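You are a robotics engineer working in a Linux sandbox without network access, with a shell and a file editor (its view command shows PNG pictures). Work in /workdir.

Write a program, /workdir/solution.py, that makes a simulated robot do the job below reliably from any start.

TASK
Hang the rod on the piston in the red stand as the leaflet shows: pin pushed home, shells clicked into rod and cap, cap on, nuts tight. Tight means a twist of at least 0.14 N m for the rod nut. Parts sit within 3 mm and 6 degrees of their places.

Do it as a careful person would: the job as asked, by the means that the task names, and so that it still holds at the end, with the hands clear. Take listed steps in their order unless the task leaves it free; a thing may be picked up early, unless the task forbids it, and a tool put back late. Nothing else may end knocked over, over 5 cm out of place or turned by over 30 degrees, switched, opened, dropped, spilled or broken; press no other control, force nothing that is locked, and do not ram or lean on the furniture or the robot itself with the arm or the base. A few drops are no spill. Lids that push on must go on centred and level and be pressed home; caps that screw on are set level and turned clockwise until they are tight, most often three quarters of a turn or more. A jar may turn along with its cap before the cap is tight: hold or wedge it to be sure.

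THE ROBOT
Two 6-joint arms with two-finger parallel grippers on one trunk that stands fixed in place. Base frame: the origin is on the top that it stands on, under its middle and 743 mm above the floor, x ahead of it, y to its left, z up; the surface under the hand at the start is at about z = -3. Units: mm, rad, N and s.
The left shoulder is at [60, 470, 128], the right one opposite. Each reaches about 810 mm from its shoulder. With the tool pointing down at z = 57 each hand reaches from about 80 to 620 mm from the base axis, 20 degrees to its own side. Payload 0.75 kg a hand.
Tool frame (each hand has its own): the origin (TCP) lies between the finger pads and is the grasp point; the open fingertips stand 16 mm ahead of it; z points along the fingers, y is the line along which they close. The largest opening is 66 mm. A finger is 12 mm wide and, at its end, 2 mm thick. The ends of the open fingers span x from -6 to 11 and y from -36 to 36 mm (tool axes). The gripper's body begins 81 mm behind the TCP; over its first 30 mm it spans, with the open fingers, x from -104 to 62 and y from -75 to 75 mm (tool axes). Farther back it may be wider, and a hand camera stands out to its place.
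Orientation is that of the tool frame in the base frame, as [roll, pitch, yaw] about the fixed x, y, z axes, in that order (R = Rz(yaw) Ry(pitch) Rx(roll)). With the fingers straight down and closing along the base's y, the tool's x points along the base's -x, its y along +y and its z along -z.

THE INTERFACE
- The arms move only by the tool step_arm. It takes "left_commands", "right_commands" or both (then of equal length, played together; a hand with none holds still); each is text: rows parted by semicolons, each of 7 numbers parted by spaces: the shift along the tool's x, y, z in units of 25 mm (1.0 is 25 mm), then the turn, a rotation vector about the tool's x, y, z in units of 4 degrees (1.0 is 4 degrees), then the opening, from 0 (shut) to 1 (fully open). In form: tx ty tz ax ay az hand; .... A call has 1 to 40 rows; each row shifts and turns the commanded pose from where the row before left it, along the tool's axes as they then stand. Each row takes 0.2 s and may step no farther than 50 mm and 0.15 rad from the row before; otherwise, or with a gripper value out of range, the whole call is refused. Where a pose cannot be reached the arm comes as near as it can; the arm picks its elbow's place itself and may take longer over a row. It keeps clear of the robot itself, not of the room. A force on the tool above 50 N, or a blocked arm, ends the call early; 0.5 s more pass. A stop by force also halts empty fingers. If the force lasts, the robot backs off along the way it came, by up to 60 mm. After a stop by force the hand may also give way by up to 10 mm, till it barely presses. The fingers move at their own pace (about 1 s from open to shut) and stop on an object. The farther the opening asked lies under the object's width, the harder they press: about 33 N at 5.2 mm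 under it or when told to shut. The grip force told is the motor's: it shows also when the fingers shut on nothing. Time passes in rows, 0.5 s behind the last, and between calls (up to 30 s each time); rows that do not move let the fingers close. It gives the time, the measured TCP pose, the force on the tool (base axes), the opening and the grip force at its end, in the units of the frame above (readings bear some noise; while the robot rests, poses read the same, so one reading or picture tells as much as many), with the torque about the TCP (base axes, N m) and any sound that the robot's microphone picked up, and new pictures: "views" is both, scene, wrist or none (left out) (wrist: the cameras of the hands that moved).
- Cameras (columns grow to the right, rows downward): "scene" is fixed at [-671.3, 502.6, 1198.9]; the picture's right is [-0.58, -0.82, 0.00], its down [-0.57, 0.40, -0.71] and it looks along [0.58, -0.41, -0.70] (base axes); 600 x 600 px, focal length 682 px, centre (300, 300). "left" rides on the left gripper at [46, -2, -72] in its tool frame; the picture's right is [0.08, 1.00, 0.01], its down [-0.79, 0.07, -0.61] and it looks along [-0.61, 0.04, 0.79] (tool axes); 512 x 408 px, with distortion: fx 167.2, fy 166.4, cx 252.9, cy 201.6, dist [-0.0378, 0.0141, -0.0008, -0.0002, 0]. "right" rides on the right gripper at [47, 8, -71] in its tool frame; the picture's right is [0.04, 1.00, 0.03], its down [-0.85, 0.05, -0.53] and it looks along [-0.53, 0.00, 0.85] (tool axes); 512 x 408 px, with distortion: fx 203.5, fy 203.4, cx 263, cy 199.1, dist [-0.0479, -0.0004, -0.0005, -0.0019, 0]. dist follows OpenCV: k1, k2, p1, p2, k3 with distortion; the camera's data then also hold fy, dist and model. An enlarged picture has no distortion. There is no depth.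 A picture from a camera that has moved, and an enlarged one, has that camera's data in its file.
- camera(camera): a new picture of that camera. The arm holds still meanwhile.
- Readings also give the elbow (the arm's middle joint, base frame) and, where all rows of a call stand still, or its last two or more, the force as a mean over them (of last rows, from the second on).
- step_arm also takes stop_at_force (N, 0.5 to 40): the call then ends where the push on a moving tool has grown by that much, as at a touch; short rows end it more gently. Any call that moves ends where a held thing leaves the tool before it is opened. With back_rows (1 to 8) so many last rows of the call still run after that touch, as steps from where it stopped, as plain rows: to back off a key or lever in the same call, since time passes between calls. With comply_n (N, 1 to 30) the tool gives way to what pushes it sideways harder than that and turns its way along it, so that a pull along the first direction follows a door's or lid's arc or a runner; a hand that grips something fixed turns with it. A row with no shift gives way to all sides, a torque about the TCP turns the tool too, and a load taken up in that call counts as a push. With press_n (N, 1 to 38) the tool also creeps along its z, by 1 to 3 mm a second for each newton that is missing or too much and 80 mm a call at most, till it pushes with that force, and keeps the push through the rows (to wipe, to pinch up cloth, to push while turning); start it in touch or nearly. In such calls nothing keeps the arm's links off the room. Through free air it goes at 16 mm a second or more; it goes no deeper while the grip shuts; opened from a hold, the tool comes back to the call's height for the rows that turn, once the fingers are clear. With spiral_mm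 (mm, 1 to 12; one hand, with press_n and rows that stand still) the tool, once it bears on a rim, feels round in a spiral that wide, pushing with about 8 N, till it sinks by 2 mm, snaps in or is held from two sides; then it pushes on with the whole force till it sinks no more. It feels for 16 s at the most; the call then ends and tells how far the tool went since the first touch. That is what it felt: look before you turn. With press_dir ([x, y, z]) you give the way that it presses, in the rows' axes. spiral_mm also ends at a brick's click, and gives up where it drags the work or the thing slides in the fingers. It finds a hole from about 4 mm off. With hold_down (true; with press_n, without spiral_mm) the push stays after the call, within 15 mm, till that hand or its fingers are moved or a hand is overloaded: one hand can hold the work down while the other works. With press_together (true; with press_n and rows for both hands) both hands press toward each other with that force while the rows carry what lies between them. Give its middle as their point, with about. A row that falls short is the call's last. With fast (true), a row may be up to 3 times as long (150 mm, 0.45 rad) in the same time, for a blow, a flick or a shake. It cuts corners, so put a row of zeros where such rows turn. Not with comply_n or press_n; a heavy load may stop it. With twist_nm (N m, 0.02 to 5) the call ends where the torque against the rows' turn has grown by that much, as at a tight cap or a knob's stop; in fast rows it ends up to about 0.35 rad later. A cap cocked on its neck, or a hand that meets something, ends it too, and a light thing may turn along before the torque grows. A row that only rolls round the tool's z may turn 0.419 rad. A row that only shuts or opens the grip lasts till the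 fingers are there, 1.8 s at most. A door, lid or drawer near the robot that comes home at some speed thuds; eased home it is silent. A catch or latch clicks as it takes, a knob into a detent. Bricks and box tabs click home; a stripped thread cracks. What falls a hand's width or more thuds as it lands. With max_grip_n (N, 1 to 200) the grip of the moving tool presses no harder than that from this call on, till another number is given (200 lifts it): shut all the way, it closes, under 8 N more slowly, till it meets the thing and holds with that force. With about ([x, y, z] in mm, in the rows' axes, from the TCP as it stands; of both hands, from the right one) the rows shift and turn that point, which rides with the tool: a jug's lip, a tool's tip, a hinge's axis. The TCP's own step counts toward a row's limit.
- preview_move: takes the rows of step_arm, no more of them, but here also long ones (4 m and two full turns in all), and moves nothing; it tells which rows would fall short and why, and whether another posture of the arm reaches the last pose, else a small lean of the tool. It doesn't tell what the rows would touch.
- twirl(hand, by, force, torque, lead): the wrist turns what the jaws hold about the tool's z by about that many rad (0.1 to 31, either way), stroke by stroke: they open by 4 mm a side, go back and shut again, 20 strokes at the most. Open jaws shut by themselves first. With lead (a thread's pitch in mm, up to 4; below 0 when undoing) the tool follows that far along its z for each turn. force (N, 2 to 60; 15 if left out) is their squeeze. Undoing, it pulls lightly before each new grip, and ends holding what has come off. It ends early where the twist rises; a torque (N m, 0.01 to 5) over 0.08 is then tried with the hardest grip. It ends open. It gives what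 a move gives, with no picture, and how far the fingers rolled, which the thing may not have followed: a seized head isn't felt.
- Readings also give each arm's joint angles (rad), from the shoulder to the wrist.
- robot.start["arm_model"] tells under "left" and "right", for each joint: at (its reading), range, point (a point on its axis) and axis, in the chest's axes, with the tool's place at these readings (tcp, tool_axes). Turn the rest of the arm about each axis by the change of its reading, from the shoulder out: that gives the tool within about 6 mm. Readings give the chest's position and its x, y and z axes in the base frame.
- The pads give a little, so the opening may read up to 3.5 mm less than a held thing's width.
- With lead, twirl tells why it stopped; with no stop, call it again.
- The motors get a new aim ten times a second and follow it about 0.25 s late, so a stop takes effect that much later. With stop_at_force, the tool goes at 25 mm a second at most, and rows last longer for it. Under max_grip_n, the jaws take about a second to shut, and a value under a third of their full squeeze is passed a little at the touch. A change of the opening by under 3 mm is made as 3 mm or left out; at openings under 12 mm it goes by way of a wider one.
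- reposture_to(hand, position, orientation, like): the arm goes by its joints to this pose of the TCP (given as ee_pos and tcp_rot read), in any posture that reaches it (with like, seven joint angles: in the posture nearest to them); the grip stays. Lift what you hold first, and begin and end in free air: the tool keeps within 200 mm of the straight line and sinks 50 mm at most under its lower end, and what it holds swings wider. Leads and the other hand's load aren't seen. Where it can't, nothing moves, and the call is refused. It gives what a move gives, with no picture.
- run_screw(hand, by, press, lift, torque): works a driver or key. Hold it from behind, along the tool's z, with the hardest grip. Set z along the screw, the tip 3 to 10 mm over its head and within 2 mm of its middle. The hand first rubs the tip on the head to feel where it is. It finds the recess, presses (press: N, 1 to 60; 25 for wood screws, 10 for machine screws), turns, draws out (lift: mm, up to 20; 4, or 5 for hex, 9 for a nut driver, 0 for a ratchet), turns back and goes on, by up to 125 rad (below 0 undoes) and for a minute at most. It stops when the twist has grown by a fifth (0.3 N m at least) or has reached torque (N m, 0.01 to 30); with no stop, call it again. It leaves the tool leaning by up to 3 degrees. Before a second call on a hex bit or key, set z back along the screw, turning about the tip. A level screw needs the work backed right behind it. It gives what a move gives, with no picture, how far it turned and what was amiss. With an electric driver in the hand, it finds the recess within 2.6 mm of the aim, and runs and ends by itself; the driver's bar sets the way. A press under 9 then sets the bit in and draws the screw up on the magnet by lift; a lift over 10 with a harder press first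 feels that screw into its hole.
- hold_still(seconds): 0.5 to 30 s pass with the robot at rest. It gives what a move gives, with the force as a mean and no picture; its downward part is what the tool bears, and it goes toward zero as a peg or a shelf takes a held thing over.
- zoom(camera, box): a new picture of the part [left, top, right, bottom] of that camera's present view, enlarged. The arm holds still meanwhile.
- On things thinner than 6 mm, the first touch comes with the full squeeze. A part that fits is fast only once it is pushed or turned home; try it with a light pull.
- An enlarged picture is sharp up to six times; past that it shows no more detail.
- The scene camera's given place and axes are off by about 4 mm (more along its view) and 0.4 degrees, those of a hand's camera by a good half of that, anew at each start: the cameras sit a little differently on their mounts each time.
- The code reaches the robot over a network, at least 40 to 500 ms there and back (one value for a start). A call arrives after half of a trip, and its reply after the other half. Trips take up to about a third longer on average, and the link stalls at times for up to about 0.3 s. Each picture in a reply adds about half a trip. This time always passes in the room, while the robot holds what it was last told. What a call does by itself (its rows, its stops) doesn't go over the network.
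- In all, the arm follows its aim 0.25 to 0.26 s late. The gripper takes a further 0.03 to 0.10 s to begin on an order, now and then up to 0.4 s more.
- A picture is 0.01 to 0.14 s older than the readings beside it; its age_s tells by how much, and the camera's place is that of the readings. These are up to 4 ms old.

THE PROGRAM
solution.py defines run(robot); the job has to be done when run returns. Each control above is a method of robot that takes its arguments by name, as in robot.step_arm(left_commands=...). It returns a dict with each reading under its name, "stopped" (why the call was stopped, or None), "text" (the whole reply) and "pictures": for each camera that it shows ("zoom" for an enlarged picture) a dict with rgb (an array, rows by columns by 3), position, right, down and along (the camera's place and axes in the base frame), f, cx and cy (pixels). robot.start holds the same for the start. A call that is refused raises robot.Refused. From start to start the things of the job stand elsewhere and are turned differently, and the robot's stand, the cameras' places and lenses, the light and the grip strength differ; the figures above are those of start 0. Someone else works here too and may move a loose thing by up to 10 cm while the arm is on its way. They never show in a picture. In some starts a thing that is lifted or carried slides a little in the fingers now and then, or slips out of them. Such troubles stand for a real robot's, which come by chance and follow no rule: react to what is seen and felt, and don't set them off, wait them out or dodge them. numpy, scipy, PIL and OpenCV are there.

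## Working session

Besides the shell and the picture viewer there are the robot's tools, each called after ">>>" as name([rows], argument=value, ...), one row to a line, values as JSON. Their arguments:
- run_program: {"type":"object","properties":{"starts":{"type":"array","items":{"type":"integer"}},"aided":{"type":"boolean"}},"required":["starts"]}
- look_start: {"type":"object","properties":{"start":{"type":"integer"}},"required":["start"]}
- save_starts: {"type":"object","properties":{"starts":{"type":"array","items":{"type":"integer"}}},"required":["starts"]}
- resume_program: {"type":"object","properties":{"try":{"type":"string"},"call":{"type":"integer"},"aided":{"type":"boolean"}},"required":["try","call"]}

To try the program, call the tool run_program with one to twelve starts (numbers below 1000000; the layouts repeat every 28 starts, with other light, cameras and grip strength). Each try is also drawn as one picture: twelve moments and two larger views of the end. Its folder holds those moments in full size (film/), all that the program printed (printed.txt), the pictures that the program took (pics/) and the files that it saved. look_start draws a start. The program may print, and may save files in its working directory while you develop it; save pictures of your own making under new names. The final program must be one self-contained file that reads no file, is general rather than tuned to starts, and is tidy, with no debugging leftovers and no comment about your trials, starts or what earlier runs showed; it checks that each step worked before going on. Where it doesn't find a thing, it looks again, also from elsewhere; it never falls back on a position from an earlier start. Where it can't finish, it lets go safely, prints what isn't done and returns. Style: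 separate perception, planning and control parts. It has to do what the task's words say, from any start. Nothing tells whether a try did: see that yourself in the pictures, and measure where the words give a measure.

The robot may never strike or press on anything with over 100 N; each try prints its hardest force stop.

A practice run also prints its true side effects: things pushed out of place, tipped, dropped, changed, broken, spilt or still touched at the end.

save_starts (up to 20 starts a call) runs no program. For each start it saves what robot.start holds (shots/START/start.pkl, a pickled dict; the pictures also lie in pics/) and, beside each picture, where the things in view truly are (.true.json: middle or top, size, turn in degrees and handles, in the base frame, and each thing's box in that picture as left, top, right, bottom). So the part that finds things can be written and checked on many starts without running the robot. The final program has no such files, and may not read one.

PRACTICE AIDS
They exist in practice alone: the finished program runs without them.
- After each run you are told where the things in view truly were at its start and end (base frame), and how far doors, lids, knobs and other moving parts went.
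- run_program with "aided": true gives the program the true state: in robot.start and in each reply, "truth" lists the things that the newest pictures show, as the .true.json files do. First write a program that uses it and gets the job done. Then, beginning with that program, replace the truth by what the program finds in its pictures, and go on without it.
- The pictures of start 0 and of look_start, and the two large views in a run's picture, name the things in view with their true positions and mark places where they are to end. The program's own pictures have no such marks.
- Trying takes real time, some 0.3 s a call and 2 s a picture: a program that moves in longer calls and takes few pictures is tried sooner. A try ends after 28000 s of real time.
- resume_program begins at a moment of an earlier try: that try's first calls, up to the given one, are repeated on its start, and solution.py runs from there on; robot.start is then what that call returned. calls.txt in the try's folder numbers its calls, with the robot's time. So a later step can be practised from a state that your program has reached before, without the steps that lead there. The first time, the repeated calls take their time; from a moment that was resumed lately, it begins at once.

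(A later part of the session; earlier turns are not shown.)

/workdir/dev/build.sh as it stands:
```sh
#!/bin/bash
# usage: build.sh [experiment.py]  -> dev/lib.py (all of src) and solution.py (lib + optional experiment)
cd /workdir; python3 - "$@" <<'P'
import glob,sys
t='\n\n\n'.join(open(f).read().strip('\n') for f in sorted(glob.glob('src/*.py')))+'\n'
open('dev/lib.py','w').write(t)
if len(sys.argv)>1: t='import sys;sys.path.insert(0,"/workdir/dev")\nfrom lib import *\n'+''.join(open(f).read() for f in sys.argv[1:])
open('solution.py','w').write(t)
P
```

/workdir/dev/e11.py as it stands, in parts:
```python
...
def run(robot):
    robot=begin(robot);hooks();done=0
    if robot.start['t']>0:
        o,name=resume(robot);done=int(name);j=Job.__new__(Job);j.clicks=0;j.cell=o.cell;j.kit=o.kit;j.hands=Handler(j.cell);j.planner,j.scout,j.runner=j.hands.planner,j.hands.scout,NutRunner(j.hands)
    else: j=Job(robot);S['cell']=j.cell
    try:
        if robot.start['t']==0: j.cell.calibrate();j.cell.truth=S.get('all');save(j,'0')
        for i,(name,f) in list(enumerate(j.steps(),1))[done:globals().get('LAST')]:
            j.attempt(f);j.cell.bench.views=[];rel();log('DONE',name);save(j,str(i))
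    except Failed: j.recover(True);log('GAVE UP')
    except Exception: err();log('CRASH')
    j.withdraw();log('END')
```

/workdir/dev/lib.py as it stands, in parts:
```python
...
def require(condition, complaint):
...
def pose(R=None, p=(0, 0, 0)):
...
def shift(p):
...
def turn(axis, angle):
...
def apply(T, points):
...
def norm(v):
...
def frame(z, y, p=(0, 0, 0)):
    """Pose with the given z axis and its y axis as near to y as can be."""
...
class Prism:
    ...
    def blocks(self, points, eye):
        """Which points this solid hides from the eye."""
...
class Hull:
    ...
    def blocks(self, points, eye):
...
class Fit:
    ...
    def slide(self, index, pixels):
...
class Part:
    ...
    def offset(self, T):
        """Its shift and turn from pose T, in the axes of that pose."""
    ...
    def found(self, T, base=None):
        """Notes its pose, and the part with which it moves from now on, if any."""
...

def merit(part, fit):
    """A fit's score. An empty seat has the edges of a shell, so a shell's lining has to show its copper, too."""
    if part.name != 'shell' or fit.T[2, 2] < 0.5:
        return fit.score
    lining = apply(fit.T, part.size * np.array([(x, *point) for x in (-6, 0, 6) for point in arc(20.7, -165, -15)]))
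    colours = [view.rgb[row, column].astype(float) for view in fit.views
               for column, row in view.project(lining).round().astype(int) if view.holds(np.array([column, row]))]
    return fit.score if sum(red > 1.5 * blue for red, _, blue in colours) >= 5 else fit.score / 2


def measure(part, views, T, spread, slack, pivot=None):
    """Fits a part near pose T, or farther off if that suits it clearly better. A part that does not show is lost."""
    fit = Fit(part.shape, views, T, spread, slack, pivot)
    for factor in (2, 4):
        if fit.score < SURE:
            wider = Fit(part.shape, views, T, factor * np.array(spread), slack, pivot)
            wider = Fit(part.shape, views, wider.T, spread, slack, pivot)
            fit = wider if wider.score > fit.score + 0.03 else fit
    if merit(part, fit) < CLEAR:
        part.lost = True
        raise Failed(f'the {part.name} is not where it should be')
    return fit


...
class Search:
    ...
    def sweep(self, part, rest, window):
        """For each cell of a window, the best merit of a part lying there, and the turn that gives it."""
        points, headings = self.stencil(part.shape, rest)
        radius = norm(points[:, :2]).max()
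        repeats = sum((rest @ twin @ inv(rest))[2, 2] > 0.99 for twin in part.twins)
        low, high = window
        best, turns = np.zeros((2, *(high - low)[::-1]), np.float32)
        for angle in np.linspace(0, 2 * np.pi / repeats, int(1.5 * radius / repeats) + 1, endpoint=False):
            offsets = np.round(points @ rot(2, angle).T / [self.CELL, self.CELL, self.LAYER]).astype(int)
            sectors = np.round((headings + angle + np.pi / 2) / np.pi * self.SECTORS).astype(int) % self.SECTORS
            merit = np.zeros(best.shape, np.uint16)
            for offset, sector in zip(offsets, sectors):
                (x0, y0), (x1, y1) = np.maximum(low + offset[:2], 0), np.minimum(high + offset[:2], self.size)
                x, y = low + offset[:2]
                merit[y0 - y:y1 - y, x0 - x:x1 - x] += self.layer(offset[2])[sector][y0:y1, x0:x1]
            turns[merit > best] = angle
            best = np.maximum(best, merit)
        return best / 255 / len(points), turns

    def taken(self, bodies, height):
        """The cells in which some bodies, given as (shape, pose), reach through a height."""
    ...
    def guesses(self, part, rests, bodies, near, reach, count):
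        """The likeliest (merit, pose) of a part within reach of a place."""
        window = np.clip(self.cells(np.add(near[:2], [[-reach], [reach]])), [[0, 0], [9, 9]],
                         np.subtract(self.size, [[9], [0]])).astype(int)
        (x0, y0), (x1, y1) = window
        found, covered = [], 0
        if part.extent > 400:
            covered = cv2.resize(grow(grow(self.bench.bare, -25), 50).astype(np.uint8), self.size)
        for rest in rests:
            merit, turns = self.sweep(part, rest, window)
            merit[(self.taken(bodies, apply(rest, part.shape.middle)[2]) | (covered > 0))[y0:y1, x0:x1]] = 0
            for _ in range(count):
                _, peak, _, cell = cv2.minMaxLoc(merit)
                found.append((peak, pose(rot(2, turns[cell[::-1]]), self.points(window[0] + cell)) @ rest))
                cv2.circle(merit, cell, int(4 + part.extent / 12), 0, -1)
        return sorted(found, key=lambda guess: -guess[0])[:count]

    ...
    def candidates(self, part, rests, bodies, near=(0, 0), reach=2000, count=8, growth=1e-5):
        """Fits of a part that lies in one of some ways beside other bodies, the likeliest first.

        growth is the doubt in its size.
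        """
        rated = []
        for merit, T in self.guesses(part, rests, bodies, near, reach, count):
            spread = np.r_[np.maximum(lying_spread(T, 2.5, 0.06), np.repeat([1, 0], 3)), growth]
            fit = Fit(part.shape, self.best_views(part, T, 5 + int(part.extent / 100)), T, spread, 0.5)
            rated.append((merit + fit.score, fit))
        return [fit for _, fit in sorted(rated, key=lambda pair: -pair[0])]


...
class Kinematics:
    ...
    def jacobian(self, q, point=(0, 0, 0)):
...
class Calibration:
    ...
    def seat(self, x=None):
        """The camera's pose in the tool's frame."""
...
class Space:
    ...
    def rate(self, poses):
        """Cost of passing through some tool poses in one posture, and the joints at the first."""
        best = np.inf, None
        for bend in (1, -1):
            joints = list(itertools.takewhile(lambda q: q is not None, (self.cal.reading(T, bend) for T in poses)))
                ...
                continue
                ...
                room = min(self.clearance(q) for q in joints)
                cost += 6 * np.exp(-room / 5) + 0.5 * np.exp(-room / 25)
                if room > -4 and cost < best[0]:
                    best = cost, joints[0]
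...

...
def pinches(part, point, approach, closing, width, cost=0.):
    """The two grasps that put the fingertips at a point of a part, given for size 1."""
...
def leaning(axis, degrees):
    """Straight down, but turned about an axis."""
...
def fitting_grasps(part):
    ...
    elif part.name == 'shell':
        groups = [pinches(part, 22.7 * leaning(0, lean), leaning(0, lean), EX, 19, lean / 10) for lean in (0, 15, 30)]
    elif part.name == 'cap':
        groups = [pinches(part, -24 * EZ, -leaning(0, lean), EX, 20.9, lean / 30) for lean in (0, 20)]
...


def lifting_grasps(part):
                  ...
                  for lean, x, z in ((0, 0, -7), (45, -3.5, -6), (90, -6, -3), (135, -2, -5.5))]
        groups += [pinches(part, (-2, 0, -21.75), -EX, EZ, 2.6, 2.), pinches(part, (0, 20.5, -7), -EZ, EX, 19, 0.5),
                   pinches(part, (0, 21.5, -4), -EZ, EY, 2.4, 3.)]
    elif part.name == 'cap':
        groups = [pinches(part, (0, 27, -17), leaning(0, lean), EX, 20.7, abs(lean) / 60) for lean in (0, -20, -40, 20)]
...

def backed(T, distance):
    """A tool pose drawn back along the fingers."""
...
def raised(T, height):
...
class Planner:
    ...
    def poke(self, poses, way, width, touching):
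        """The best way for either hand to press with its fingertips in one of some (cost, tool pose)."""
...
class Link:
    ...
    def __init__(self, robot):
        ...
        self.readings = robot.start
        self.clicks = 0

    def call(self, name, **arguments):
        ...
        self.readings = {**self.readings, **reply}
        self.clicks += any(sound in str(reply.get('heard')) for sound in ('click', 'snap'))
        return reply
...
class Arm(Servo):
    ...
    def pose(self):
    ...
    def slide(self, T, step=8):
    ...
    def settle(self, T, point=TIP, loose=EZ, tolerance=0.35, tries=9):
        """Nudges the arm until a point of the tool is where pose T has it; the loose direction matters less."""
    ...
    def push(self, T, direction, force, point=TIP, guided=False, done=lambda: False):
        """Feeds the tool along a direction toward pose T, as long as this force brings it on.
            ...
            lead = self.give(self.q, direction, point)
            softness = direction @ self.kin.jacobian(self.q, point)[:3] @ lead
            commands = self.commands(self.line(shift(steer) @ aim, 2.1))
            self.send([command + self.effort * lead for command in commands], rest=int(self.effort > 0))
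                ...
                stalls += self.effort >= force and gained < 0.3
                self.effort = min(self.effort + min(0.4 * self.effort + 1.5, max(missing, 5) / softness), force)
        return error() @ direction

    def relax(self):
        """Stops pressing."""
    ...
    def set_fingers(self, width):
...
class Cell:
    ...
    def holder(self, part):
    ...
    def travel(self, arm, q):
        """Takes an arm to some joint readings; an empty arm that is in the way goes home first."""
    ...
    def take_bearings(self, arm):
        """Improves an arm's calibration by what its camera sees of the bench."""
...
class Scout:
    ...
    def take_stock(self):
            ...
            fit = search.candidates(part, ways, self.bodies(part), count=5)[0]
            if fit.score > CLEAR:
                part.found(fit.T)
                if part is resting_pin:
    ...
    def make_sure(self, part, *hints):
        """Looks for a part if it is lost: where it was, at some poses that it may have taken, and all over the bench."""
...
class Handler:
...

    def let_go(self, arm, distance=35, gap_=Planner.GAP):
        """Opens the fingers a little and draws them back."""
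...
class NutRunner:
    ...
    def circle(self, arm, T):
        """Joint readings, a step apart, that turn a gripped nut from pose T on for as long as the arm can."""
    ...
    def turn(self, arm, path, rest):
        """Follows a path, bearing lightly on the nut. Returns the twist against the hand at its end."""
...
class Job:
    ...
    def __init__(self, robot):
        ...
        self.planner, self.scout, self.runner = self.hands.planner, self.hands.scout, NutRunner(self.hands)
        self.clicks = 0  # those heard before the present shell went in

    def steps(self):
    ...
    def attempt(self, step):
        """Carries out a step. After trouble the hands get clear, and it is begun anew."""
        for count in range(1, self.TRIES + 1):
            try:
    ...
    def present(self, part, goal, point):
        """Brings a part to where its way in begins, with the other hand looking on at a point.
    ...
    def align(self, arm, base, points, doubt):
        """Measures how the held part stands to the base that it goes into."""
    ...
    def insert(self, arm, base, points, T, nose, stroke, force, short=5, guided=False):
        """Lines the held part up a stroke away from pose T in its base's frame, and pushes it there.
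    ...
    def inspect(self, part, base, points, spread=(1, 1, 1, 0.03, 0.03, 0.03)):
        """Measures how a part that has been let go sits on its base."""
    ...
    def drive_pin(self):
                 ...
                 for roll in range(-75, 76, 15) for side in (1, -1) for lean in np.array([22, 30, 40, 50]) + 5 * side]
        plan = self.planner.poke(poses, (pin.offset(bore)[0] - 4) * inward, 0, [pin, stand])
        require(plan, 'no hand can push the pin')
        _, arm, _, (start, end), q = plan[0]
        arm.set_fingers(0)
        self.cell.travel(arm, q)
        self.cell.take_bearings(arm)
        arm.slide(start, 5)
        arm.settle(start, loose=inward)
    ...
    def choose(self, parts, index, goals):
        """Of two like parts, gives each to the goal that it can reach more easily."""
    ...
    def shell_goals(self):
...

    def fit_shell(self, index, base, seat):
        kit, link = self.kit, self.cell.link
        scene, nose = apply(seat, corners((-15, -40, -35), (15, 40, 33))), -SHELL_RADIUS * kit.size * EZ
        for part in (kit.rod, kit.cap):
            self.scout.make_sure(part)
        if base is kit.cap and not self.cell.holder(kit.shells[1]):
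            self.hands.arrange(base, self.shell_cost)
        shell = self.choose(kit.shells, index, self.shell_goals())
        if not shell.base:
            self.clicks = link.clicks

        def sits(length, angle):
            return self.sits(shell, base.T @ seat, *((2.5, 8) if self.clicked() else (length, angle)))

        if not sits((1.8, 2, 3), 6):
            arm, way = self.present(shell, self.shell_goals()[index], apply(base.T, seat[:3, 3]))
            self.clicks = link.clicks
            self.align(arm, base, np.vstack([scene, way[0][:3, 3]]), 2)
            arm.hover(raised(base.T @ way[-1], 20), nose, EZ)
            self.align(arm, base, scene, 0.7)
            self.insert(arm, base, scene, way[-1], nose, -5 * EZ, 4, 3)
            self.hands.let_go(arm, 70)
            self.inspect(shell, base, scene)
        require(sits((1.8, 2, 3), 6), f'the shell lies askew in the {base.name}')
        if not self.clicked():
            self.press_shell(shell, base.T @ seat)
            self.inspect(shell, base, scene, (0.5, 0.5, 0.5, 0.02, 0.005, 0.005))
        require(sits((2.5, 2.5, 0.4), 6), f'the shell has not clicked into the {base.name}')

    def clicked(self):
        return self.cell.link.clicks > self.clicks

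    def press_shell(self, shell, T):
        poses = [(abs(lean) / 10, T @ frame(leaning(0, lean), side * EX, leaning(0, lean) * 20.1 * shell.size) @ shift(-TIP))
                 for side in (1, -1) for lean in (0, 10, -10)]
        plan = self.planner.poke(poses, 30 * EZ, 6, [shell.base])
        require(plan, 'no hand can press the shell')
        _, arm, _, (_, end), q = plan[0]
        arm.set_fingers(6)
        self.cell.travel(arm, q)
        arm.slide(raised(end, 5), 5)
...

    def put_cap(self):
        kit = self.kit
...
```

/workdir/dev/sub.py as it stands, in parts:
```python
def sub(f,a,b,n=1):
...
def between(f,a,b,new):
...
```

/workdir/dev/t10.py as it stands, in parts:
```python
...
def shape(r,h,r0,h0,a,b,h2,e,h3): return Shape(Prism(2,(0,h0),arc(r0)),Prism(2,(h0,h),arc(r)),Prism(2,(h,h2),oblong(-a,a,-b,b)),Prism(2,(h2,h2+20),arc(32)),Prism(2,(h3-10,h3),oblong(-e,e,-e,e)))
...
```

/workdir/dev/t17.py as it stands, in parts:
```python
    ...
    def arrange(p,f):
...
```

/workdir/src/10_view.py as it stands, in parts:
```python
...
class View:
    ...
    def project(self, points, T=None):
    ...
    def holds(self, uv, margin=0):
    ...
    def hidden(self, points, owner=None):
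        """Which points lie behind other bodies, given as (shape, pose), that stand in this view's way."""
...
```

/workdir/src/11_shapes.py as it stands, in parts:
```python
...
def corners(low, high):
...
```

```bash
cd /workdir/dev
(OMP_NUM_THREADS=1 python3 t17.py 0 1 2 3 4 5 7 8 9 10 11 12 13 14 15 16 17 18 19 20 21 22 23 24 25 26 27 > /tmp/t17_before.txt 2>&1 &) ; sleep 3
cat > /tmp/p.py <<'E'
from sub import *
sub('23',"""        groups = [pinches(part, 22.7 * leaning(0, lean), leaning(0, lean), EX, 19, lean / 10) for lean in (0, 15, 30)]
""","""        groups = [pinches(part, (0, 20.5, -7.5), leaning(0, lean), EX, 19, abs(lean) / 20) for lean in (0, 20, -20, 40)]
        groups += [pinches(part, 22.7 * leaning(0, lean), leaning(0, lean), EX, 19, 7 + lean / 10) for lean in (0, 20)]
""")
sub('23',"""        groups += [pinches(part, (-2, 0, -21.75), -EX, EZ, 2.6, 2.), pinches(part, (0, 20.5, -7), -EZ, EX, 19, 0.5),
                   pinches(part, (0, 21.5, -4), -EZ, EY, 2.4, 3.)]
""","""        groups += [pinches(part, (-2, 0, -21.75), -EX, EZ, 2.6, 2.), pinches(part, (0, 21.5, -4), -EZ, EY, 2.4, 3.)]
""")
sub('22',"""                cost += 6 * np.exp(-room / 5) + 0.5 * np.exp(-room / 25)
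""","""                cost += 6 * np.exp(-room / 5) + 0.5 * np.exp(-room / 25) + 5 * max(-room, 0)
""")
sub('31',"""            softness = direction @ self.kin.jacobian(self.q, point)[:3] @ lead
""","""            spring = self.kin.jacobian(self.q, point)[:3] @ lead
            softness, swerve = spring @ direction, norm(np.cross(spring, direction)) + 0.01
""")
sub('31',"""                self.effort = min(self.effort + min(0.4 * self.effort + 1.5, max(missing, 5) / softness), force)
""","""                more = min(0.4 * self.effort + 1.5, max(missing, 5) / softness, 2.5 / swerve)
                self.effort = min(self.effort + more, force)
""")
between('36','    def fit_shell(self, index, base, seat):','    def put_cap(self):','''    def fit_shell(self, index, base, seat):
        kit, link = self.kit, self.cell.link
        scene = apply(seat, corners((-15, -40, -35), (15, 40, 33)))
        for part in (kit.rod, kit.cap):
            self.scout.make_sure(part)
        if base is kit.cap and not self.cell.holder(kit.shells[1]):
            self.hands.arrange(base, self.shell_cost)
        shell = self.choose(kit.shells, index, self.shell_goals())
        if not shell.base:
            self.clicks = link.clicks

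        def sits(length, angle):
            return self.sits(shell, base.T @ seat, *((2.5, 7) if self.clicked() else (length, angle)))

        if not sits((10, 4, 6), (50, 20, 20)):
            self.lay_shell(shell, self.shell_goals()[index], scene)
        shell.found(shell.T, base)
        for remedy, limits in ((self.centre_shell, ((1.8, 4, 6), (50, 6, 6))), (self.level_shell, (6, (4, 9, 9)))):
            if not sits(*limits):
                remedy(shell, base.T @ seat)
                self.inspect(shell, base, scene, (1, 1, 1, 0.08, 0.03, 0.03))
        require(sits((1.8, 2, 3), 6), f'the shell lies askew in the {base.name}')
        if not self.clicked():
            self.press_shell(shell, base.T @ seat)
            self.inspect(shell, base, scene, (0.5, 0.5, 0.5, 0.02, 0.005, 0.005))
        require(sits((2.5, 2.5, 0.4), 6), f'the shell has not clicked into the {base.name}')

    def clicked(self):
        return self.cell.link.clicks > self.clicks

    def lay_shell(self, shell, goal, scene):
        """Lowers a shell as far as the fingertips can go, and lets it sink into its seat."""
        base, radius = goal.bases[0], SHELL_RADIUS * shell.size
        arm, way = self.present(shell, goal, goal.path[-1][:3, 3])
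        self.clicks = self.cell.link.clicks
        self.align(arm, base, np.vstack([scene, way[0][:3, 3]]), 2)
        _, y, z = apply(inv(arm.hold), TIP + np.outer(np.linspace(-5, 5, 11), EX)).T
        height = max(np.max(-z - np.sqrt(np.maximum(radius ** 2 - y ** 2, 0))), 0) + 0.5
        self.insert(arm, base, scene, raised(way[-1], height), -radius * EZ, (height - 20) * EZ, 3, 3)
        self.hands.let_go(arm, 60)
        shell.found(base.T @ way[-1])
        self.inspect(shell, base, scene, (1, 1, 1, 0.08, 0.03, 0.03))

    def centre_shell(self, shell, T):
        """Brings a shell between the faces of its seat, which has pose T, by shutting the fingers on those."""
        poses = [(abs(lean) / 10, T @ frame(leaning(0, lean), side * EX, -26 * shell.size * EZ) @ shift(-TIP))
                 for side in (1, -1) for lean in (0, 20, -20)]
        arm, _, end = self.hands.reach_for(poses, 40 * EZ, 50, [shell.base])
        arm.slide(end, 5)
        arm.settle(end)
        arm.set_fingers(18 * shell.size)
        arm.set_fingers(35)
        arm.slide(backed(arm.pose(), 60))
        shell.found(T @ turn(0, shell.offset(T)[3]))

    def level_shell(self, shell, T):
        """Pushes a shell's raised end down until it is flush with its seat, which has pose T."""
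        roll = shell.offset(T)[3]
        flush = np.sign(roll) * (10.9 * np.cos(roll) + 11.4) * shell.size * EY
        poses = [(abs(lean) / 5, T @ frame(leaning(1, lean), side * EX, flush) @ shift(-TIP))
                 for side in (1, -1) for lean in (0, 8, -8)]
        arm, _, end = self.hands.reach_for(poses, 35 * EZ, 13 * shell.size, [shell.base])
        above = raised(end, 4 + 22 * abs(np.sin(roll)))
        arm.slide(above, 5)
        arm.settle(above)
        arm.push(end, -EZ, 6)
        arm.relax()
        arm.slide(raised(arm.pose(), 45))
        shell.found(T)

    def press_shell(self, shell, T):
        poses = [(abs(lean) / 10, T @ frame(leaning(0, lean), side * EX, leaning(0, lean) * 20.1 * shell.size) @ shift(-TIP))
                 for side in (1, -1) for lean in (0, 10, -10)]
        arm, _, end = self.hands.reach_for(poses, 30 * EZ, 6, [shell.base])
        arm.slide(raised(end, 5), 5)
        arm.settle(raised(end, 5))
        arm.push(raised(end, -4), -EZ, self.SHELL_FORCE, guided=True, done=lambda: self.clicked() or arm.force > self.SHELL_FORCE)
        arm.relax()
        arm.slide(backed(arm.pose(), 60))

''')
sub('36',"""        plan = self.planner.poke(poses, (pin.offset(bore)[0] - 4) * inward, 0, [pin, stand])
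        require(plan, 'no hand can push the pin')
        _, arm, _, (start, end), q = plan[0]
        arm.set_fingers(0)
        self.cell.travel(arm, q)
        self.cell.take_bearings(arm)
""","""        arm, start, end = self.hands.reach_for(poses, (pin.offset(bore)[0] - 4) * inward, 0, [pin, stand])
""")
sub('34',"""    def let_go(self""","""    def reach_for(self, poses, way, width, touching):
        \"\"\"Takes a hand to where it can press in one of some (cost, tool pose). Returns the arm and its way's ends.\"\"\"
        plan = self.planner.poke(poses, way, width, touching)
        require(plan, f'no hand can get at the {touching[0].name}')
        _, arm, _, path, q = plan[0]
        arm.set_fingers(width)
        self.cell.travel(arm, q)
        self.cell.take_bearings(arm)
        return (arm, *path)

    def let_go(self""")
E
cat sub.py; PYTHONPATH=.:$PYTHONPATH python3 /tmp/p.py; cat t13.py; sed -n 60,114p ../src/11_shapes.py
```

```text
def sub(f,a,b,n=1):
    f='/workdir/src/'+f if '/' not in f else f
    import glob;f=glob.glob(f+'*')[0];s=open(f).read();assert s.count(a)>=1,(f,a);assert n==0 or s.count(a)==n,(f,a,s.count(a));open(f,'w').write(s.replace(a,b))
def between(f,a,b,new):
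    import glob;f=glob.glob('/workdir/src/'+f+'*')[0];s=open(f).read();i=s.index(a);j=s.index(b,i) if b else len(s);open(f,'w').write(s[:i]+new+s[j:])
from dbg import *
import tr
np.set_printoptions(precision=0)
R=[]
wrap_(Search,'candidates',lambda s,r,n,p,*a,**k:R.append((p,r)))
for n in map(int,sys.argv[1:]):
    c=tr.cal(n);c.bench.redraw();tr.set_truth(c,c.truth,c.foot[:3,3]);K=c.kit;kit=c.kit=Kit();t=time.time();R.clear();Scout(c).take_stock();out=[]
    out.append('leaf %d/%.2f st %d'%(gap(kit.leaflet.T,K.leaflet.T)[0],kit.leaflet.size-K.leaflet.size,gap(kit.stand.T,K.stand.T)[0]))
    for p,F in R[-4:]:
        tt=[q.middle() for q in K.loose+K.fixed+[K.leaflet] if q.name==p.name.replace('pin on its rest','pin') and q.T is not None];m=apply(F[0].T,p.shape.middle)
        d=min([norm((m-x)[:2]) for x in tt],default=0)
        out.append('%s%d'%(p.name[:2],F[0].score*100)+('(%dmm)'%d if d>6 else '')+('!' if p.T is None else ''))
    print(n,'%.0fs'%(time.time()-t),'k%+.3f'%(kit.size-K.size),*out,flush=True)
    pickle.dump(kit,open(f'/tmp/kit{n}.pkl','wb'))
        enter, leave = np.maximum(ends.min(0).max(1), 0), np.minimum(ends.max(0).min(1), 1)
        hit = enter < leave
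        t = np.linspace(enter[hit], leave[hit], 24)[..., None]
        cells = ((points[hit, :2] + t * sight[hit, :2] - self.low[:2]) * 4 + 2.5).astype(int)
        hit[hit] = self.inside[cells[..., 1], cells[..., 0]].any(0)
        return hit


class Hull:
    """The convex solid round some points."""

    def __init__(self, points):
        hull = ConvexHull(points)
        self.planes = hull.equations
        normals = self.planes[:, :3]
        self.edges = np.concatenate([
            edge_points(*hull.points[np.delete(hull.simplices[i], k)], normals[i], normals[j])
            for (i, k), j in np.ndenumerate(hull.neighbors) if i < j and normals[i] @ normals[j] < 0.9999])

    def blocks(self, points, eye):
        near, far = (p @ self.planes[:, :3].T + self.planes[:, 3] + 0.2 for p in (points, eye))
        t = near / (near - far + 1e-9)
        return np.where(near > far, t, 0).max(1, initial=0) < np.where(near > far, 1, t).min(1, initial=1)


class Shape:
    """Solids that make up one body."""

    def __init__(self, *solids, size=1.):
        self.solids, self.size = solids, size
        self.edges = np.concatenate([s.edges for s in solids])
        self.edges[:, 0] *= size
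        self.crease = np.sum(self.edges[:, 2] * self.edges[:, 3], axis=1) < 0.8
        self.boxes = size * np.array([[s.edges[:, 0].min(0), s.edges[:, 0].max(0)] for s in solids])
        self.low, self.high = self.boxes[:, 0].min(0), self.boxes[:, 1].max(0)
        self.corners = corners(self.low, self.high)
        self.middle = (self.low + self.high) / 2

    def blocks(self, points, eye):
        return np.any([s.blocks(points / self.size, eye / self.size) for s in self.solids], axis=0)

    def facing(self, eye):
        """The creases that are turned toward the eye, and the outline that it sees."""
        facing = np.einsum('nij,nj->ni', self.edges[:, 2:], eye - self.edges[:, 0]) > 0
        return self.edges[np.where(self.crease, facing.any(1), facing[:, 0] != facing[:, 1])]

    def seen(self, view, T, most=400):
        """The edge points and their directions that a view shows of this body at pose T."""
        eye = apply(inv(T), view.T[:3, 3])
        edges = self.facing(eye)
        edges = edges[view.holds(view.project(apply(T, edges[:, 0])), 3)]
        edges = edges[::len(edges) // (2 * most) + 1]
        edges = edges[~self.blocks(edges[:, 0], eye)]
        edges = edges[~view.hidden(apply(T, edges[:, 0]), self)]
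        return edges[:, 0], edges[:, 1]
```

```bash
cd /workdir; for p in nut cap pin rod shell; do echo -n "$p: "; cat runs/03[0-3]_*/out.txt | grep "sight $p" | sed -E 's/.* sc ([0-9.]+).*/\1/' | sort -n | awk '{a[NR]=$1} END{print NR, a[1],a[2],a[3],a[4],a[5],"...",a[int(NR*.15)],a[int(NR*.3)],a[int(NR/2)],a[NR]}'; done; cat src/35_nuts.py; cat /tmp/t17_before.txt
```

```text
nut: 56 0.35 0.35 0.36 0.36 0.36 ... 0.37 0.43 0.45 0.56
cap: 28 0.44 0.44 0.44 0.44 0.44 ... 0.44 0.47 0.49 0.57
pin: 50 0.18 0.29 0.30 0.31 0.31 ... 0.33 0.43 0.62 0.70
rod: 80 0.18 0.29 0.30 0.30 0.30 ... 0.38 0.51 0.53 0.61
shell: 101 0.03 0.03 0.04 0.04 0.04 ... 0.07 0.58 0.64 0.78
class NutRunner:
    """Runs the nuts down their studs with the fingers and tightens them."""

    STEP = 0.06  # rad by which a nut is turned between two readings of the twist
    FELT, TIGHT, ENOUGH = 0.12, 0.23, 0.29  # N m as read, of which some 0.06 are the wrist's own friction
    GAP = 4.5  # mm between each open finger and the nut; wider fingers would meet the cap

    def __init__(self, hands):
        self.hands, self.cell, self.kit = hands, hands.cell, hands.cell.kit

    def look(self, arm, nut):
        """Measures the rod, and a nut on it. Returns the nut's pose as this hand sees it."""
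        rod = self.kit.rod
        views = self.cell.pictures(apply(nut.T, corners((-35, -35, -55), (35, 35, 25))), arm)
        ground = measure(rod, views, rod.T, (0.5, 0.5, 0.2, 0.02, 0.02, 0.06), 1., (0, 0, 0))
        rod.found(ground.T)
        stud = self.kit.stud(np.sign(nut.seat[1, 3]), nut.seat[2, 3] / self.kit.size)
        guess = rod.T @ stud @ turn(2, np.arctan2(nut.seat[1, 0], nut.seat[0, 0]))
        fit = measure(nut, ground.views, guess, (1, 1, 1, 0.01, 0.01, 0.3), 0.15)
        nut.found(fit.T, rod)
        return fit.seen_by(0)

    def height(self, nut):
        """How far a nut stands above the cap."""
        return nut.seat[2, 3] - (ROD_LENGTH + LUG_HEIGHT) * self.kit.size

    def circle(self, arm, T):
        """Joint readings, a step apart, that turn a gripped nut from pose T on for as long as the arm can."""
        space, hold = self.cell.space(arm, [self.kit.rod, self.kit.cap]), inv(T) @ arm.pose()
        path = [arm.q]
        while len(path) * self.STEP < 5.6:
            q = arm.cal.reading(screwed(T, len(path) * self.STEP) @ hold, np.sign(arm.q[4]))
            if q is None or norm(q - path[-1]) > 0.3 or space.clearance(q) < 0:
                break
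            path.append(q)
        return path[1:]

    def turn(self, arm, path, rest):
        """Follows a path, bearing lightly on the nut. Returns the twist against the hand at its end."""
        arm.send([command + arm.give(q, -4 * EZ, TIP) for q, command in zip(path, arm.commands(path))], rest)
        return -np.dot(self.cell.link.readings[arm.hand + '_wrist_torque'], arm.kin.fk(arm.q)[:3, 2])

    def stroke(self, arm, nut, T):
        """Turns a nut that is gripped at pose T and lets it go. Returns the greatest twist."""
        rod, width = self.kit.rod, arm.width
        T = frame(rod.T[:3, 2], T[:3, 1], T[:3, 3])
        arm.carry(None)
        nut.found(T, rod)
        hold, path = inv(arm.pose()) @ T, self.circle(arm, T)
        free = (self.height(nut) - 1) / PITCH * 2 * np.pi / self.STEP
        done, felt, peak = 0, 0., 0.
        while done < len(path) and peak < self.ENOUGH and (arm.width < width + 0.6 or peak < self.FELT):
            ahead = 1 if felt > self.FELT else int(np.clip(free - done, 4, 24))
            felt = self.turn(arm, path[done:done + ahead][::-2][::-1], 4 if ahead == 1 else 0)
            done, peak = done + ahead, max(peak, felt)
            require(arm.width > width - 3, 'the nut has left the fingers')
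        nut.found(arm.pose() @ hold, rod)
        self.hands.let_go(arm, 18, self.GAP)
        return peak

    def tighten(self, nut):
        """Turns a nut, stroke by stroke, until it bears on the cap and resists."""
        cell, arms = self.cell, self.cell.arms
        for _ in range(24):
            cell.things()
            plan = self.hands.planner.stroke(arms, nut, [self.kit.rod, self.kit.cap])
            require(plan, 'no hand can turn the nut')
            _, arm, grasp, path, q = plan[0]
            arm.set_fingers(grasp.width + 2 * self.GAP)
            cell.travel(arm, q)
            if len(arms) > 1:
                arms = [arm]
                cell.take_bearings(arm)
                cell.face(cell.other(arm), [nut, self.kit.rod], nut.middle(), avoid=[T @ grasp.T for T in path[::2]])
            nut.found(path[0], self.kit.rod)
            T = self.look(arm, nut)
            if arm.cal.reading(T @ grasp.T, np.sign(q[4])) is None:
                T = T @ turn(2, -np.pi / 3)
            if self.stroke(arm, nut, self.hands.close_on(arm, nut, T, grasp)) > self.TIGHT:
                self.look(arm, nut)
                return require(self.height(nut) < 1.5, 'the nut jams above the cap')
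        raise Failed('the nut does not come tight')
0 8s ro2lr pi2l sh0r cap@0 sh0r ca2rl nu1r [r300 c0] nu5r [l270 c0]
1 17s ro2rl pi2r sh2l cap@0 sh0l cainf(2)3rl nu3l [l225 c0] nu10l [l90 c4]
2 9s ro1lr pi3l sh0r cap@inf(4)0 sh0r ca2rl nu0r [r300 c0] nu3r [l270 c0]
3 13s ro2lr pi1l shinf(5)1l cap@0 sh2l ca2rl nu1r [r270 c0] nuinf(0)0l [l300 c0]
4 10s ro2lr pi2l sh0r cap@0 shinf(2)1r ca2lr nu0r [r300 c0] nu4r [l255 c0]
5 9s ro2lr pi2l sh2l cap@0 sh8r ca2rl nu0r [r300 c0] nu0l [l270 c0]
```

```bash
cd /workdir; grep -E "sight (nut|pin|rod) sc 0.([12]|3[0-6])" runs/033_*/out.txt | sed -E 's/runs.033_//; s/.out.txt:\[[0-9]+ [0-9]+s c[0-9]+\]//' | cut -c1-110; for p in shell nut cap pin rod; do echo -n "$p: "; cat runs/033_*/out.txt | grep -E "(align|inspect|look|measure_base) $p sc" | sed -E 's/.* sc ([0-9.]+).*/\1/' | sort -n | awk '{a[NR]=$1} END{print NR, a[1],a[2],a[3],a[4],a[5],"...",a[int(NR*.15)],a[int(NR*.3)],a[int(NR/2)],a[NR]}'; done
```

```text
shell: 42 0.47 0.52 0.52 0.53 0.53 ... 0.53 0.55 0.59 0.67
nut: 229 0.38 0.38 0.38 0.38 0.38 ... 0.40 0.42 0.43 0.54
cap: 57 0.37 0.37 0.37 0.37 0.37 ... 0.40 0.44 0.44 0.58
pin: 68 0.00 0.00 0.00 0.00 0.00 ... 0.00 0.28 0.49 0.77
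rod: 179 0.43 0.44 0.44 0.44 0.44 ... 0.48 0.50 0.53 0.70
```

```bash
cd /workdir; grep -E "sight (nut|pin|rod) sc 0.([12]|3[0-6])" runs/03[0-2]_*/out.txt | sed -E 's/runs.//; s/.out.txt:\[([0-9]+) [0-9]+s c[0-9]+\]/ \1/' | awk '{k=$1 $2; if(k!=l)print; l=k}' | cut -c1-110;  grep -E " pin sc 0.([012]|3[0-6])" runs/033_*/out.txt | sed -E 's/runs.//; s/.out.txt:\[([0-9]+) [0-9]+s c[0-9]+\]/ \1/' | awk '{k=$1 $2; if(k!=l)print; l=k}' | cut -c1-110
```

```text
030_start15 747 fit134 sight nut sc 0.35 [154, 51, 111] [ 0.3 -0.58 0.22 -0.61 -2.21 8.64] sl [0.51 0.41 0.67]
030_start28 133 fit13 sight rod sc 0.18 [274, 330, 296] [ 4.23 -0.42 -1.98 0.33 2.55 0.53] sl [0.29 0.27 0.16]
030_start36 91 fit15 sight rod sc 0.29 [215, 345] [ 0.19 0.66 -3.53 -0.6 0.48 2.21] sl [1.47 0.74]
030_start36 95 fit20 sight rod sc 0.30 [218, 328] [-0.23 1.3 0.07 -0.57 0.54 -0.76] sl [0.21 0.99]
030_start36 184 fit31 sight pin sc 0.35 [210, 207] [ 0.19 1.1 0.17 -0.04 0.09 0.42] sl [0.25 0.35]
030_start36 312 fit85 sight pin sc 0.18 [212, 162] [ 3.12 -2.91 0.02 0. -0.8 1.36] sl [0.35 0.35]
030_start36 315 fit90 sight pin sc 0.31 [211, 162] [-0.28 -0.18 0.46 0.15 0.05 0.25] sl [0.49 0.66]
033_start29 302 fit28 inspect pin sc 0.00 [] [0. 0. 0. 0. 0. 0.] sl []
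033_start29 326 fit35 confirm pin sc 0.13 [15, 139] [ 3.06 1.29 -0.34 2.61 -0.9 -2.42] sl [0.24 0.21]
033_start30 287 fit30 inspect pin sc 0.26 [16, 89, 9] [ 0.32 -0.09 -0.02 0. -0.22 -0.19] sl [0.03 0.03 0. ]
033_start37 360 fit46 align pin sc 0.00 [] [0. 0. 0. 0. 0. 0.] sl []
033_start37 369 fit52 align pin sc 0.00 [] [0. 0. 0. 0. 0. 0.] sl []
033_start37 492 fit74 inspect pin sc 0.14 [141, 166, 126] [-5.99 -0.04 -0.25 0. -0.51 -0.79] sl [0.06 0.04 0.0
```

```bash
cd /workdir/dev; cat > /tmp/p.py <<'E'
from sub import *
between('13','def merit(part, fit):','def measure(','''def merit(part, fit):
    """How far a fit can be believed. Many things have the edges of a shell, so its lining has to be copper, too."""
    if part.name != 'shell':
        return fit.score
    lining, copper = part.size * np.array([(x, *point) for x in (-6, 0, 6) for point in arc(20.3, -165, -15)]), []
    for view in fit.views:
        points = apply(fit.T, lining[~part.shape.blocks(lining, apply(inv(fit.T), view.T[:3, 3]))])
        pixels = view.project(points[~view.hidden(points, part.shape)]).round().astype(int)
        copper += [view.rgb[row, column, 0] > 1.5 * view.rgb[row, column, 2] for column, row in pixels[view.holds(pixels)]]
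    return fit.score * (0.8 if sum(copper) >= 0.2 * len(copper) - 1 else 0.4)


''')
sub('14',"""            merit[(self.taken(bodies, apply(rest, part.shape.middle)[2]) | (covered > 0))[y0:y1, x0:x1]] = 0
""","""            barred = self.taken(bodies, apply(rest, part.shape.middle)[2]) | (covered > 0)
            if apply(rest, part.shape.corners)[:, 2].min() > 1:
                barred |= ~self.taken(bodies, 6)
            merit[barred[y0:y1, x0:x1]] = 0
""")
sub('14',"""        for merit, T in self.guesses(""","""        for likeness, T in self.guesses(""")
sub('14',"rated.append((merit + fit.score, fit))","rated.append((likeness + merit(part, fit), fit))")
sub('14',"merit[","likeness[",0);sub('14',"merit, turns","likeness, turns");sub('14',"(merit)","(likeness)");sub('14',"circle(merit","circle(likeness")
sub('14',"merit = np.zeros","likeness = np.zeros");sub('14',"[merit > best]","[likeness > best]");sub('14',"(best, merit)","(best, likeness)")
sub('14',"the best merit of a part","the best likeness to a part");sub('14',"(merit, pose)","(likeness, pose)")
sub('33',"""            if fit.score > CLEAR:
                part.found""","""            if merit(part, fit) > CLEAR:
                part.found""")
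sub('30',"        self.clicks = 0\n","        self.clicked = False  # whether a click was heard since this was last cleared\n")
sub('30',"self.clicks += any(","self.clicked |= any(")
sub('36',"        self.clicks = 0  # those heard before the present shell went in\n","")
sub('36',"""        for count in range(1, self.TRIES + 1):""","""        self.cell.link.clicked = False
        for count in range(1, self.TRIES + 1):""")
sub('36',"""        if not shell.base:
            self.clicks = link.clicks
""","")
sub('36',"""    def clicked(self):
        return self.cell.link.clicks > self.clicks

""","")
sub('36',"if self.clicked() else","if link.clicked else");sub('36',"if not self.clicked():","if not link.clicked:")
sub('36',"self.clicks = self.cell.link.clicks","self.cell.link.clicked = False")
sub('36',"""guided=True, done=lambda: self.clicked() or arm.force > self.SHELL_FORCE)""","""guided=True,
                 done=lambda: self.cell.link.clicked or arm.force > self.SHELL_FORCE)""")
sub('/workdir/dev/e11.py',"j.clicks=0;","")
E
PYTHONPATH=.:$PYTHONPATH python3 /tmp/p.py; sed -n 1,100p ../src/10_view.py; cat /tmp/t17_before.txt | tail -n +7
```

```text
# ======================================================================================
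# PERCEPTION
# ======================================================================================

class View:
    """A picture as an ideal pinhole camera sees it, with the best known pose of that camera."""

    def __init__(self, picture, T=None):
        self.rgb = picture['rgb']
        self.K = np.array([[picture['f'], 0, picture['cx'] - 0.5],
                           [0, picture.get('fy', picture['f']), picture['cy'] - 0.5], [0, 0, 1]])
        self.dist = np.array(picture.get('dist', np.zeros(5)), float)
        self.size = self.rgb.shape[1::-1]
        if self.dist.any():
            maps = cv2.initUndistortRectifyMap(self.K, self.dist, None, self.K, self.size, cv2.CV_32F)
            self.rgb = cv2.remap(self.rgb, *maps, cv2.INTER_CUBIC)
        u, _, vt = np.linalg.svd(np.array([picture['right'], picture['down'], picture['along']]).T)
        self.told = pose(u @ vt, picture['position'])
        self.T = self.told if T is None else T
        self.blockers, self.offset = [], np.zeros(2)
        self.cache = {}

    def project(self, points, T=None):
        local = apply(inv(self.T if T is None else T), points)
        return local[..., :2] / np.maximum(local[..., 2:], 1) * np.diag(self.K)[:2] + self.K[:2, 2]

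    def holds(self, uv, margin=0):
        return np.all((uv >= margin) & (uv <= np.array(self.size) - 1 - margin), axis=-1)

    def rays(self, uv):
        """Directions of pixels in the camera's own axes."""
        xy = (np.asarray(uv, float) - self.K[:2, 2]) / np.diag(self.K)[:2]
        return np.concatenate([xy, np.ones_like(xy[..., :1])], axis=-1)

    def hit(self, uv, z, T=None):
        """Where pixels meet the level plane at height z."""
        T = self.T if T is None else T
        d = self.rays(uv) @ T[:3, :3].T
        return T[:3, 3] + d * (z - T[2, 3]) / np.minimum(d[..., 2:], -1e-3)

    def pixel_size(self, points):
        return np.maximum((points - self.T[:3, 3]) @ self.T[:3, 2], 1) / self.K[0, 0]

    def box(self, points, most=6):
        """Zoom box round some points, in the pixels of the camera's raw picture."""
        size = np.array(self.size)
        uv = np.clip(self.project(points), 0, size)
        uv = cv2.projectPoints(self.rays(uv), np.zeros(3), np.zeros(3), self.K, self.dist)[0][:, 0]
        half = size / 2 * np.clip((np.ptp(uv, axis=0) / size).max(), 1 / most, 0.9)
        middle = np.clip((uv.min(0) + uv.max(0)) / 2, half, size - half)
        return [int(round(v)) for v in (*(middle - half), *(middle + half))]

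    def logs(self):
        return np.log(self.rgb.astype(np.float32) + 12)

    def contours(self):
        """Squared colour gradients as doubled-angle vectors; grain alone stays below one."""
        if 'contours' not in self.cache:
            image = blur(np.sqrt(self.rgb + np.float32(10)), 0.8)
            gx, gy = cv2.Sobel(image, -1, 1, 0), cv2.Sobel(image, -1, 0, 1)
            field = blur(np.dstack([(gx * gx - gy * gy).sum(2), 2 * (gx * gy).sum(2)]), 0.6)
            self.cache['contours'] = field / np.float32(np.clip(12 * np.percentile(norm(field[::4, ::4]), 30), 1, 8))
        return self.cache['contours']

    def slid(self, pixels):
        """This view with all that it expects to see shifted in the picture."""
        view = copy.copy(self)
        view.K, view.offset = self.K.copy(), self.offset + pixels
        view.K[:2, 2] += pixels
        return view

    def hidden(self, points, owner=None):
        """Which points lie behind other bodies, given as (shape, pose), that stand in this view's way."""
        hidden = np.zeros(len(points), bool)
        eye = self.T[:3, 3]
        sight = unit(points - eye)
        for shape, T in self.blockers:
            near = norm(np.cross(sight, apply(T, shape.middle) - eye)) < norm(shape.high - shape.middle)
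            if shape is not owner and near.any():
                hidden[near] |= shape.blocks(apply(inv(T), points[near]), apply(inv(T), eye))
        return hidden


def blur(image, sigma):
    return cv2.GaussianBlur(image.astype(np.float32), (0, 0), sigma)


def grow(mask, radius):
    """Dilates a mask, or erodes it when the radius is negative."""
    kernel = cv2.getStructuringElement(cv2.MORPH_ELLIPSE, (2 * abs(radius) + 1,) * 2)
    return (cv2.dilate if radius > 0 else cv2.erode)(mask.astype(np.uint8), kernel) > 0


def match_patches(a, b, half, radius, step, least=0.6):
    """Pairs of (column, row) where a patch of image a is found again in image b."""
    full = [cv2.boxFilter((m != 0).astype(np.float32), -1, (2 * half + 1,) * 2) for m in (a, b)]
    wanted = np.zeros(a.shape, bool)
    wanted[half:-half:step, half:-half:step] = True
    wanted &= (full[0] > 0.8) & (full[1] > (0.7 if radius < half else -1))
    wide = half + radius
7 21s ro2lr pi2l shinf(6)1r cap@0 shinf(2)inf(4)0r ca2rl nu2r [r285 c0] nu6l [l270 c0]
8 9s ro2lr pi2l sh0l cap@0 sh0r ca2rl nu0r [r285 c0] nu1l [l270 c0]
```

```bash
cd /workdir; dev/build.sh dev/e11.py; awk -F'[][ ]' '$2>=195 && $2<=496' runs/033_start37/out.txt | grep -v -E "confirm|fit[0-9]|TRUTH|ERROR" | sed -E 's/ [0-9]+s c/ c/' | cut -c1-170
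```

```text
[200 c100] inspect rod in stand [ 0.65 -0.01 43.34 -0.15 -0.21 179.92]
[200 c100] DONE rod in the piston
[200 c100] CHECKPOINT 2 call 200
[202 c199] travel left [-0.81 -0.25 2.35 -0.15 1.22 -0.66] [176. 301. 89.]
[211 c200] settle left 1 err [ 0.4 0.02 -0.36] deg 0.34
[212 c200] push left 1 missing 0.27 e 0.00 err [-0.48 -0.46 0.4 ] deg 0.36 F [0.5, 0.2, 1.5]
[213 c200] grip pin left dw -1.17
[215 c200] travel left [-1.1 0.79 0.96 -0.09 1.02 -2. ] [328. -87. 58.]
[218 c200] settle left 1 err [-0.11 0.15 -0.03] deg 0.11
[226 c200] push left 8 missing 1.76 e 2.00 err [0.82 0.09 1.76] deg 0.09 F [-4.3, 8.4, 2.6]
[229 c200] RELOCATED pin [ 320.75 -101.61 7.24]
[230 c304] travel left [-0. -0.35 1.46 -0. 1.85 -0.01] [313. 467. 369.]
[231 c304] travel right [ 0.97 0.25 1.78 -0.03 0.94 -0.01] [ 310. -117. 79.]
[239 c305] settle right 0 err [-0.33 0.33 0.66] deg 0.41
[241 c305] push right 2 missing -0.62 e 0.00 err [ 0.41 -0.57 -0.67] deg 0.09 F [1.1, 2.2, 2.3]
[242 c305] grip pin right dw -1.17
[246 c305] travel right [ 1.63 -0.19 2.33 1.27 -0.16 0.08] [ 67. -47. 179.]
[249 c306] travel left [-2.03 0.11 2.5 1.89 0.92 1.93] [49. 93. 83.]
[254 c306] align pin in stand [ -59.25 -24.71 178.16 5.05 61.6 -152.12] w 18.60
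[255 c306]   >> step_arm right hand out of reach, approached as far as the arm can: row 26 (row 26: the arm would meet the robot's body; short by 5.0 mm and 0.017 rad)
[259 c403] travel right [ 1.63 -0.15 2.31 1.28 -0.15 0.11] [ 69. -41. 168.]
[262 c404] travel left [-1.83 -0.06 2.16 0.97 0.67 -2.34] [ 61. 63. 137.]
[266 c405] align pin in stand [ -58.35 -19.81 166.02 3.03 60.38 -154.74] w 18.60
[267 c405]   >> step_arm right hand out of reach, approached as far as the arm can: row 23 (row 23: the arm would meet the robot's body; short by 5.0 mm and 0.017 rad)
[271 c497] travel left [-0. -0.35 1.45 -0. 1.85 -0.01] [314. 467. 370.]
[271 c497] travel right [ 1.62 -0.14 2.3 1.27 -0.15 0.12] [ 69. -38. 166.]
[275 c498] travel left [-1.97 0.18 2.27 -1.57 -0.91 -0.89] [59. 61. 80.]
[279 c498] align pin in stand [ -59.14 -15.56 162.49 -3.91 59.04 -152.96] w 18.60
[280 c498]   >> step_arm right hand out of reach, approached as far as the arm can: row 22 (row 22: the arm would meet the robot's body; short by 4.0 mm and 0.017 rad)
[286 c591] travel right [0.76 0.42 1.85 1.66 1.07 1.58] [303. -10. 144.]
[288 c591] travel left [-1.04 0.15 2.45 0.24 -0.97 -0.76] [266. 66. 140.]
[299 c592] settle left 1 err [ 0.42 -0.02 0.02] deg 0.16
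[300 c592] push left 1 missing 0.21 e 0.00 err [0.27 0.22 1.43] deg 0.40 F [-2.2, 4.1, 2.2]
[301 c592] grip pin left dw -1.17
[311 c684]   >> step_arm left hand out of reach, approached as far as the arm can: row 15 (row 15: the arm would meet the robot's body; short by 6.0 mm and 0.0 rad)
[314 c775]   >> step_arm left hand out of reach, approached as far as the arm can: row 1 (row 1: the arm would meet the robot's body; short by 10.0 mm and 0.017 rad)
[317 c778] travel right [-0.01 -0.34 1.45 0.01 1.85 -0.01] [ 318. -469. 368.]
[319 c778] travel left [-1.07 0.69 1.11 0.04 1.33 0.6 ] [319. 14. 51.]
[326 c779] settle left 5 err [0.13 0.34 0.17] deg 0.23
[333 c779] push left 7 missing 2.53 e 2.00 err [-0.54 -0.01 2.53] deg 0.33 F [-4.1, 6.7, 3.2]
[336 c779] RELOCATED pin [320.23 6.68 8.01]
[337 c885] travel left [ 0. -0.35 1.46 -0. 1.84 0. ] [315. 468. 368.]
[338 c885] travel right [ 1.05 0.56 1.27 0.03 1.16 -0.44] [319. -10. 79.]
[347 c885] settle right 1 err [ 0.42 -0.06 0.27] deg 0.16
[349 c885] push right 2 missing -0.17 e 0.00 err [-0.25 0.02 -0.18] deg 0.30 F [-0.1, 1.4, 1.9]
[350 c885] grip pin right dw -1.17
[352 c885] travel right [ 1.45 -0.03 2.05 1.44 0.2 0.07] [ 86. 22. 216.]
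[355 c886] travel left [-2.23 0.17 2.26 1.43 1.1 0.32] [-6. 93. 99.]
[363 c981] travel right [ 1.46 -0.01 2.06 1.38 0.17 0.14] [ 84. 20. 199.]
[365 c982] travel left [-2. 0.14 2.24 1.45 0.89 2.55] [49. 66. 94.]
[372 c1080] travel right [ 0.52 0.49 1.76 1.38 1.36 -0.09] [350. -89. 130.]
[376 c1080] travel left [-1.06 0.39 2.1 0.14 -0.86 0.94] [322. -11. 126.]
[387 c1081] settle left 1 err [-0.2 0.39 0.26] deg 0.21
[389 c1081] push left 2 missing 0.12 e 0.00 err [ 0.47 0.4 -0.41] deg 0.27 F [-0.2, -0.4, -4.4]
[390 c1081] grip pin left dw -1.17
[396 c1081] travel left [-1.43 0.22 2.13 -1.5 0.3 -0.08] [67. -3. 61.]
[399 c1083] travel right [ 2.03 0.23 2.32 -1.61 0.98 -1.74] [ 58. -80. 70.]
[404 c1083] align pin in stand [-66.79 -0.41 53.34 -30.22 13.75 4.25] w 18.60
[414 c1083] settle left 9 err [ 0.21 -0.69 0.61] deg 0.23
[417 c1084] align pin in stand [-64.46 -0.94 51.6 -30.04 14.79 3.17] w 18.60
[422 c1084] settle left 5 err [ 0.81 0.12 -0.28] deg 0.53
[439 c1084] push left 17 missing 3.01 e 19.00 err [-3.03 -0.29 -0.38] deg 1.63 F [-21.9, 1.2, 2.7]
[451 c1084] settle left 9 err [ 5.25 -0.07 -0.62] deg 0.70
[454 c1085] align pin in stand [-59.73 -0.25 49.7 -29.93 16.8 2.74] w 18.60
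[464 c1085] settle left 9 err [ 5.07 0.47 -1.34] deg 0.70
[477 c1085] push left 13 missing 0.38 e 16.66 err [-0.34 0.63 -0.25] deg 1.45 F [-15.0, 6.1, 6.1]
[478 c1085] push left 1 missing -0.83 e 16.66 err [ 0.83 -0.04 -0.97] deg 1.72 F [-14.2, 5.0, 6.1]
[479 c1085] push left 1 missing -4.31 e 16.01 err [ 4.31 -0.09 -2.09] deg 1.93 F [-13.8, -0.7, 3.4]
[479 c1085] push left 0 missing -2.22 e 16.01 err [ 2.23 0.02 -2.27] deg 6.02 F [-13.8, -0.7, 3.4]
[486 c1085] push left 7 missing 1.10 e 19.00 err [-0.97 2.32 -2.09] deg 1.63 F [-18.3, 3.9, 7.2]
[492 c1087] inspect pin in stand [-40.74 2.97 43.47 -0. -0.17 -3.72]
[492 c1087] DONE pin started
[492 c1087] CHECKPOINT 3 call 492
```

```bash
cd /workdir/dev; OMP_NUM_THREADS=1 timeout 550 python3 t13.py 35 28 29 33 39 40 41 42 2>&1 | tail -12; tail -n +9 /tmp/t17_before.txt
```

```text
    self.x = self.x + stage()
                      ~~~~~^^
  File "/workdir/dev/lib.py", line 550, in register
    self.slide(s.index, slides[np.argmax(merit)])
    ~~~~~~~~~~^^^^^^^^^^^^^^^^^^^^^^^^^^^^^^^^^^^
  File "/workdir/dev/lib.py", line 554, in slide
    self.views[index] = self.views[index].slid(pixels)
                        ~~~~~~~~~~~~~~~~~~~~~~^^^^^^^^
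  File "/workdir/dev/lib.py", line 176, in slid
    view.K, view.offset = self.K.copy(), self.offset + pixels
                                         ^^^^^^^^^^^
AttributeError: 'View' object has no attribute 'offset'
9 13s ro2lr tilt pi8lr shinf(4)0r cap@0 sh5l ca2lr nu0r [r285 c0] nu5r [l255 c0]
10 17s ro2lr pi4l sh1l cap@0 sh0r ca2rl nu0r [r300 c0] nu11r [l270 c0]
```

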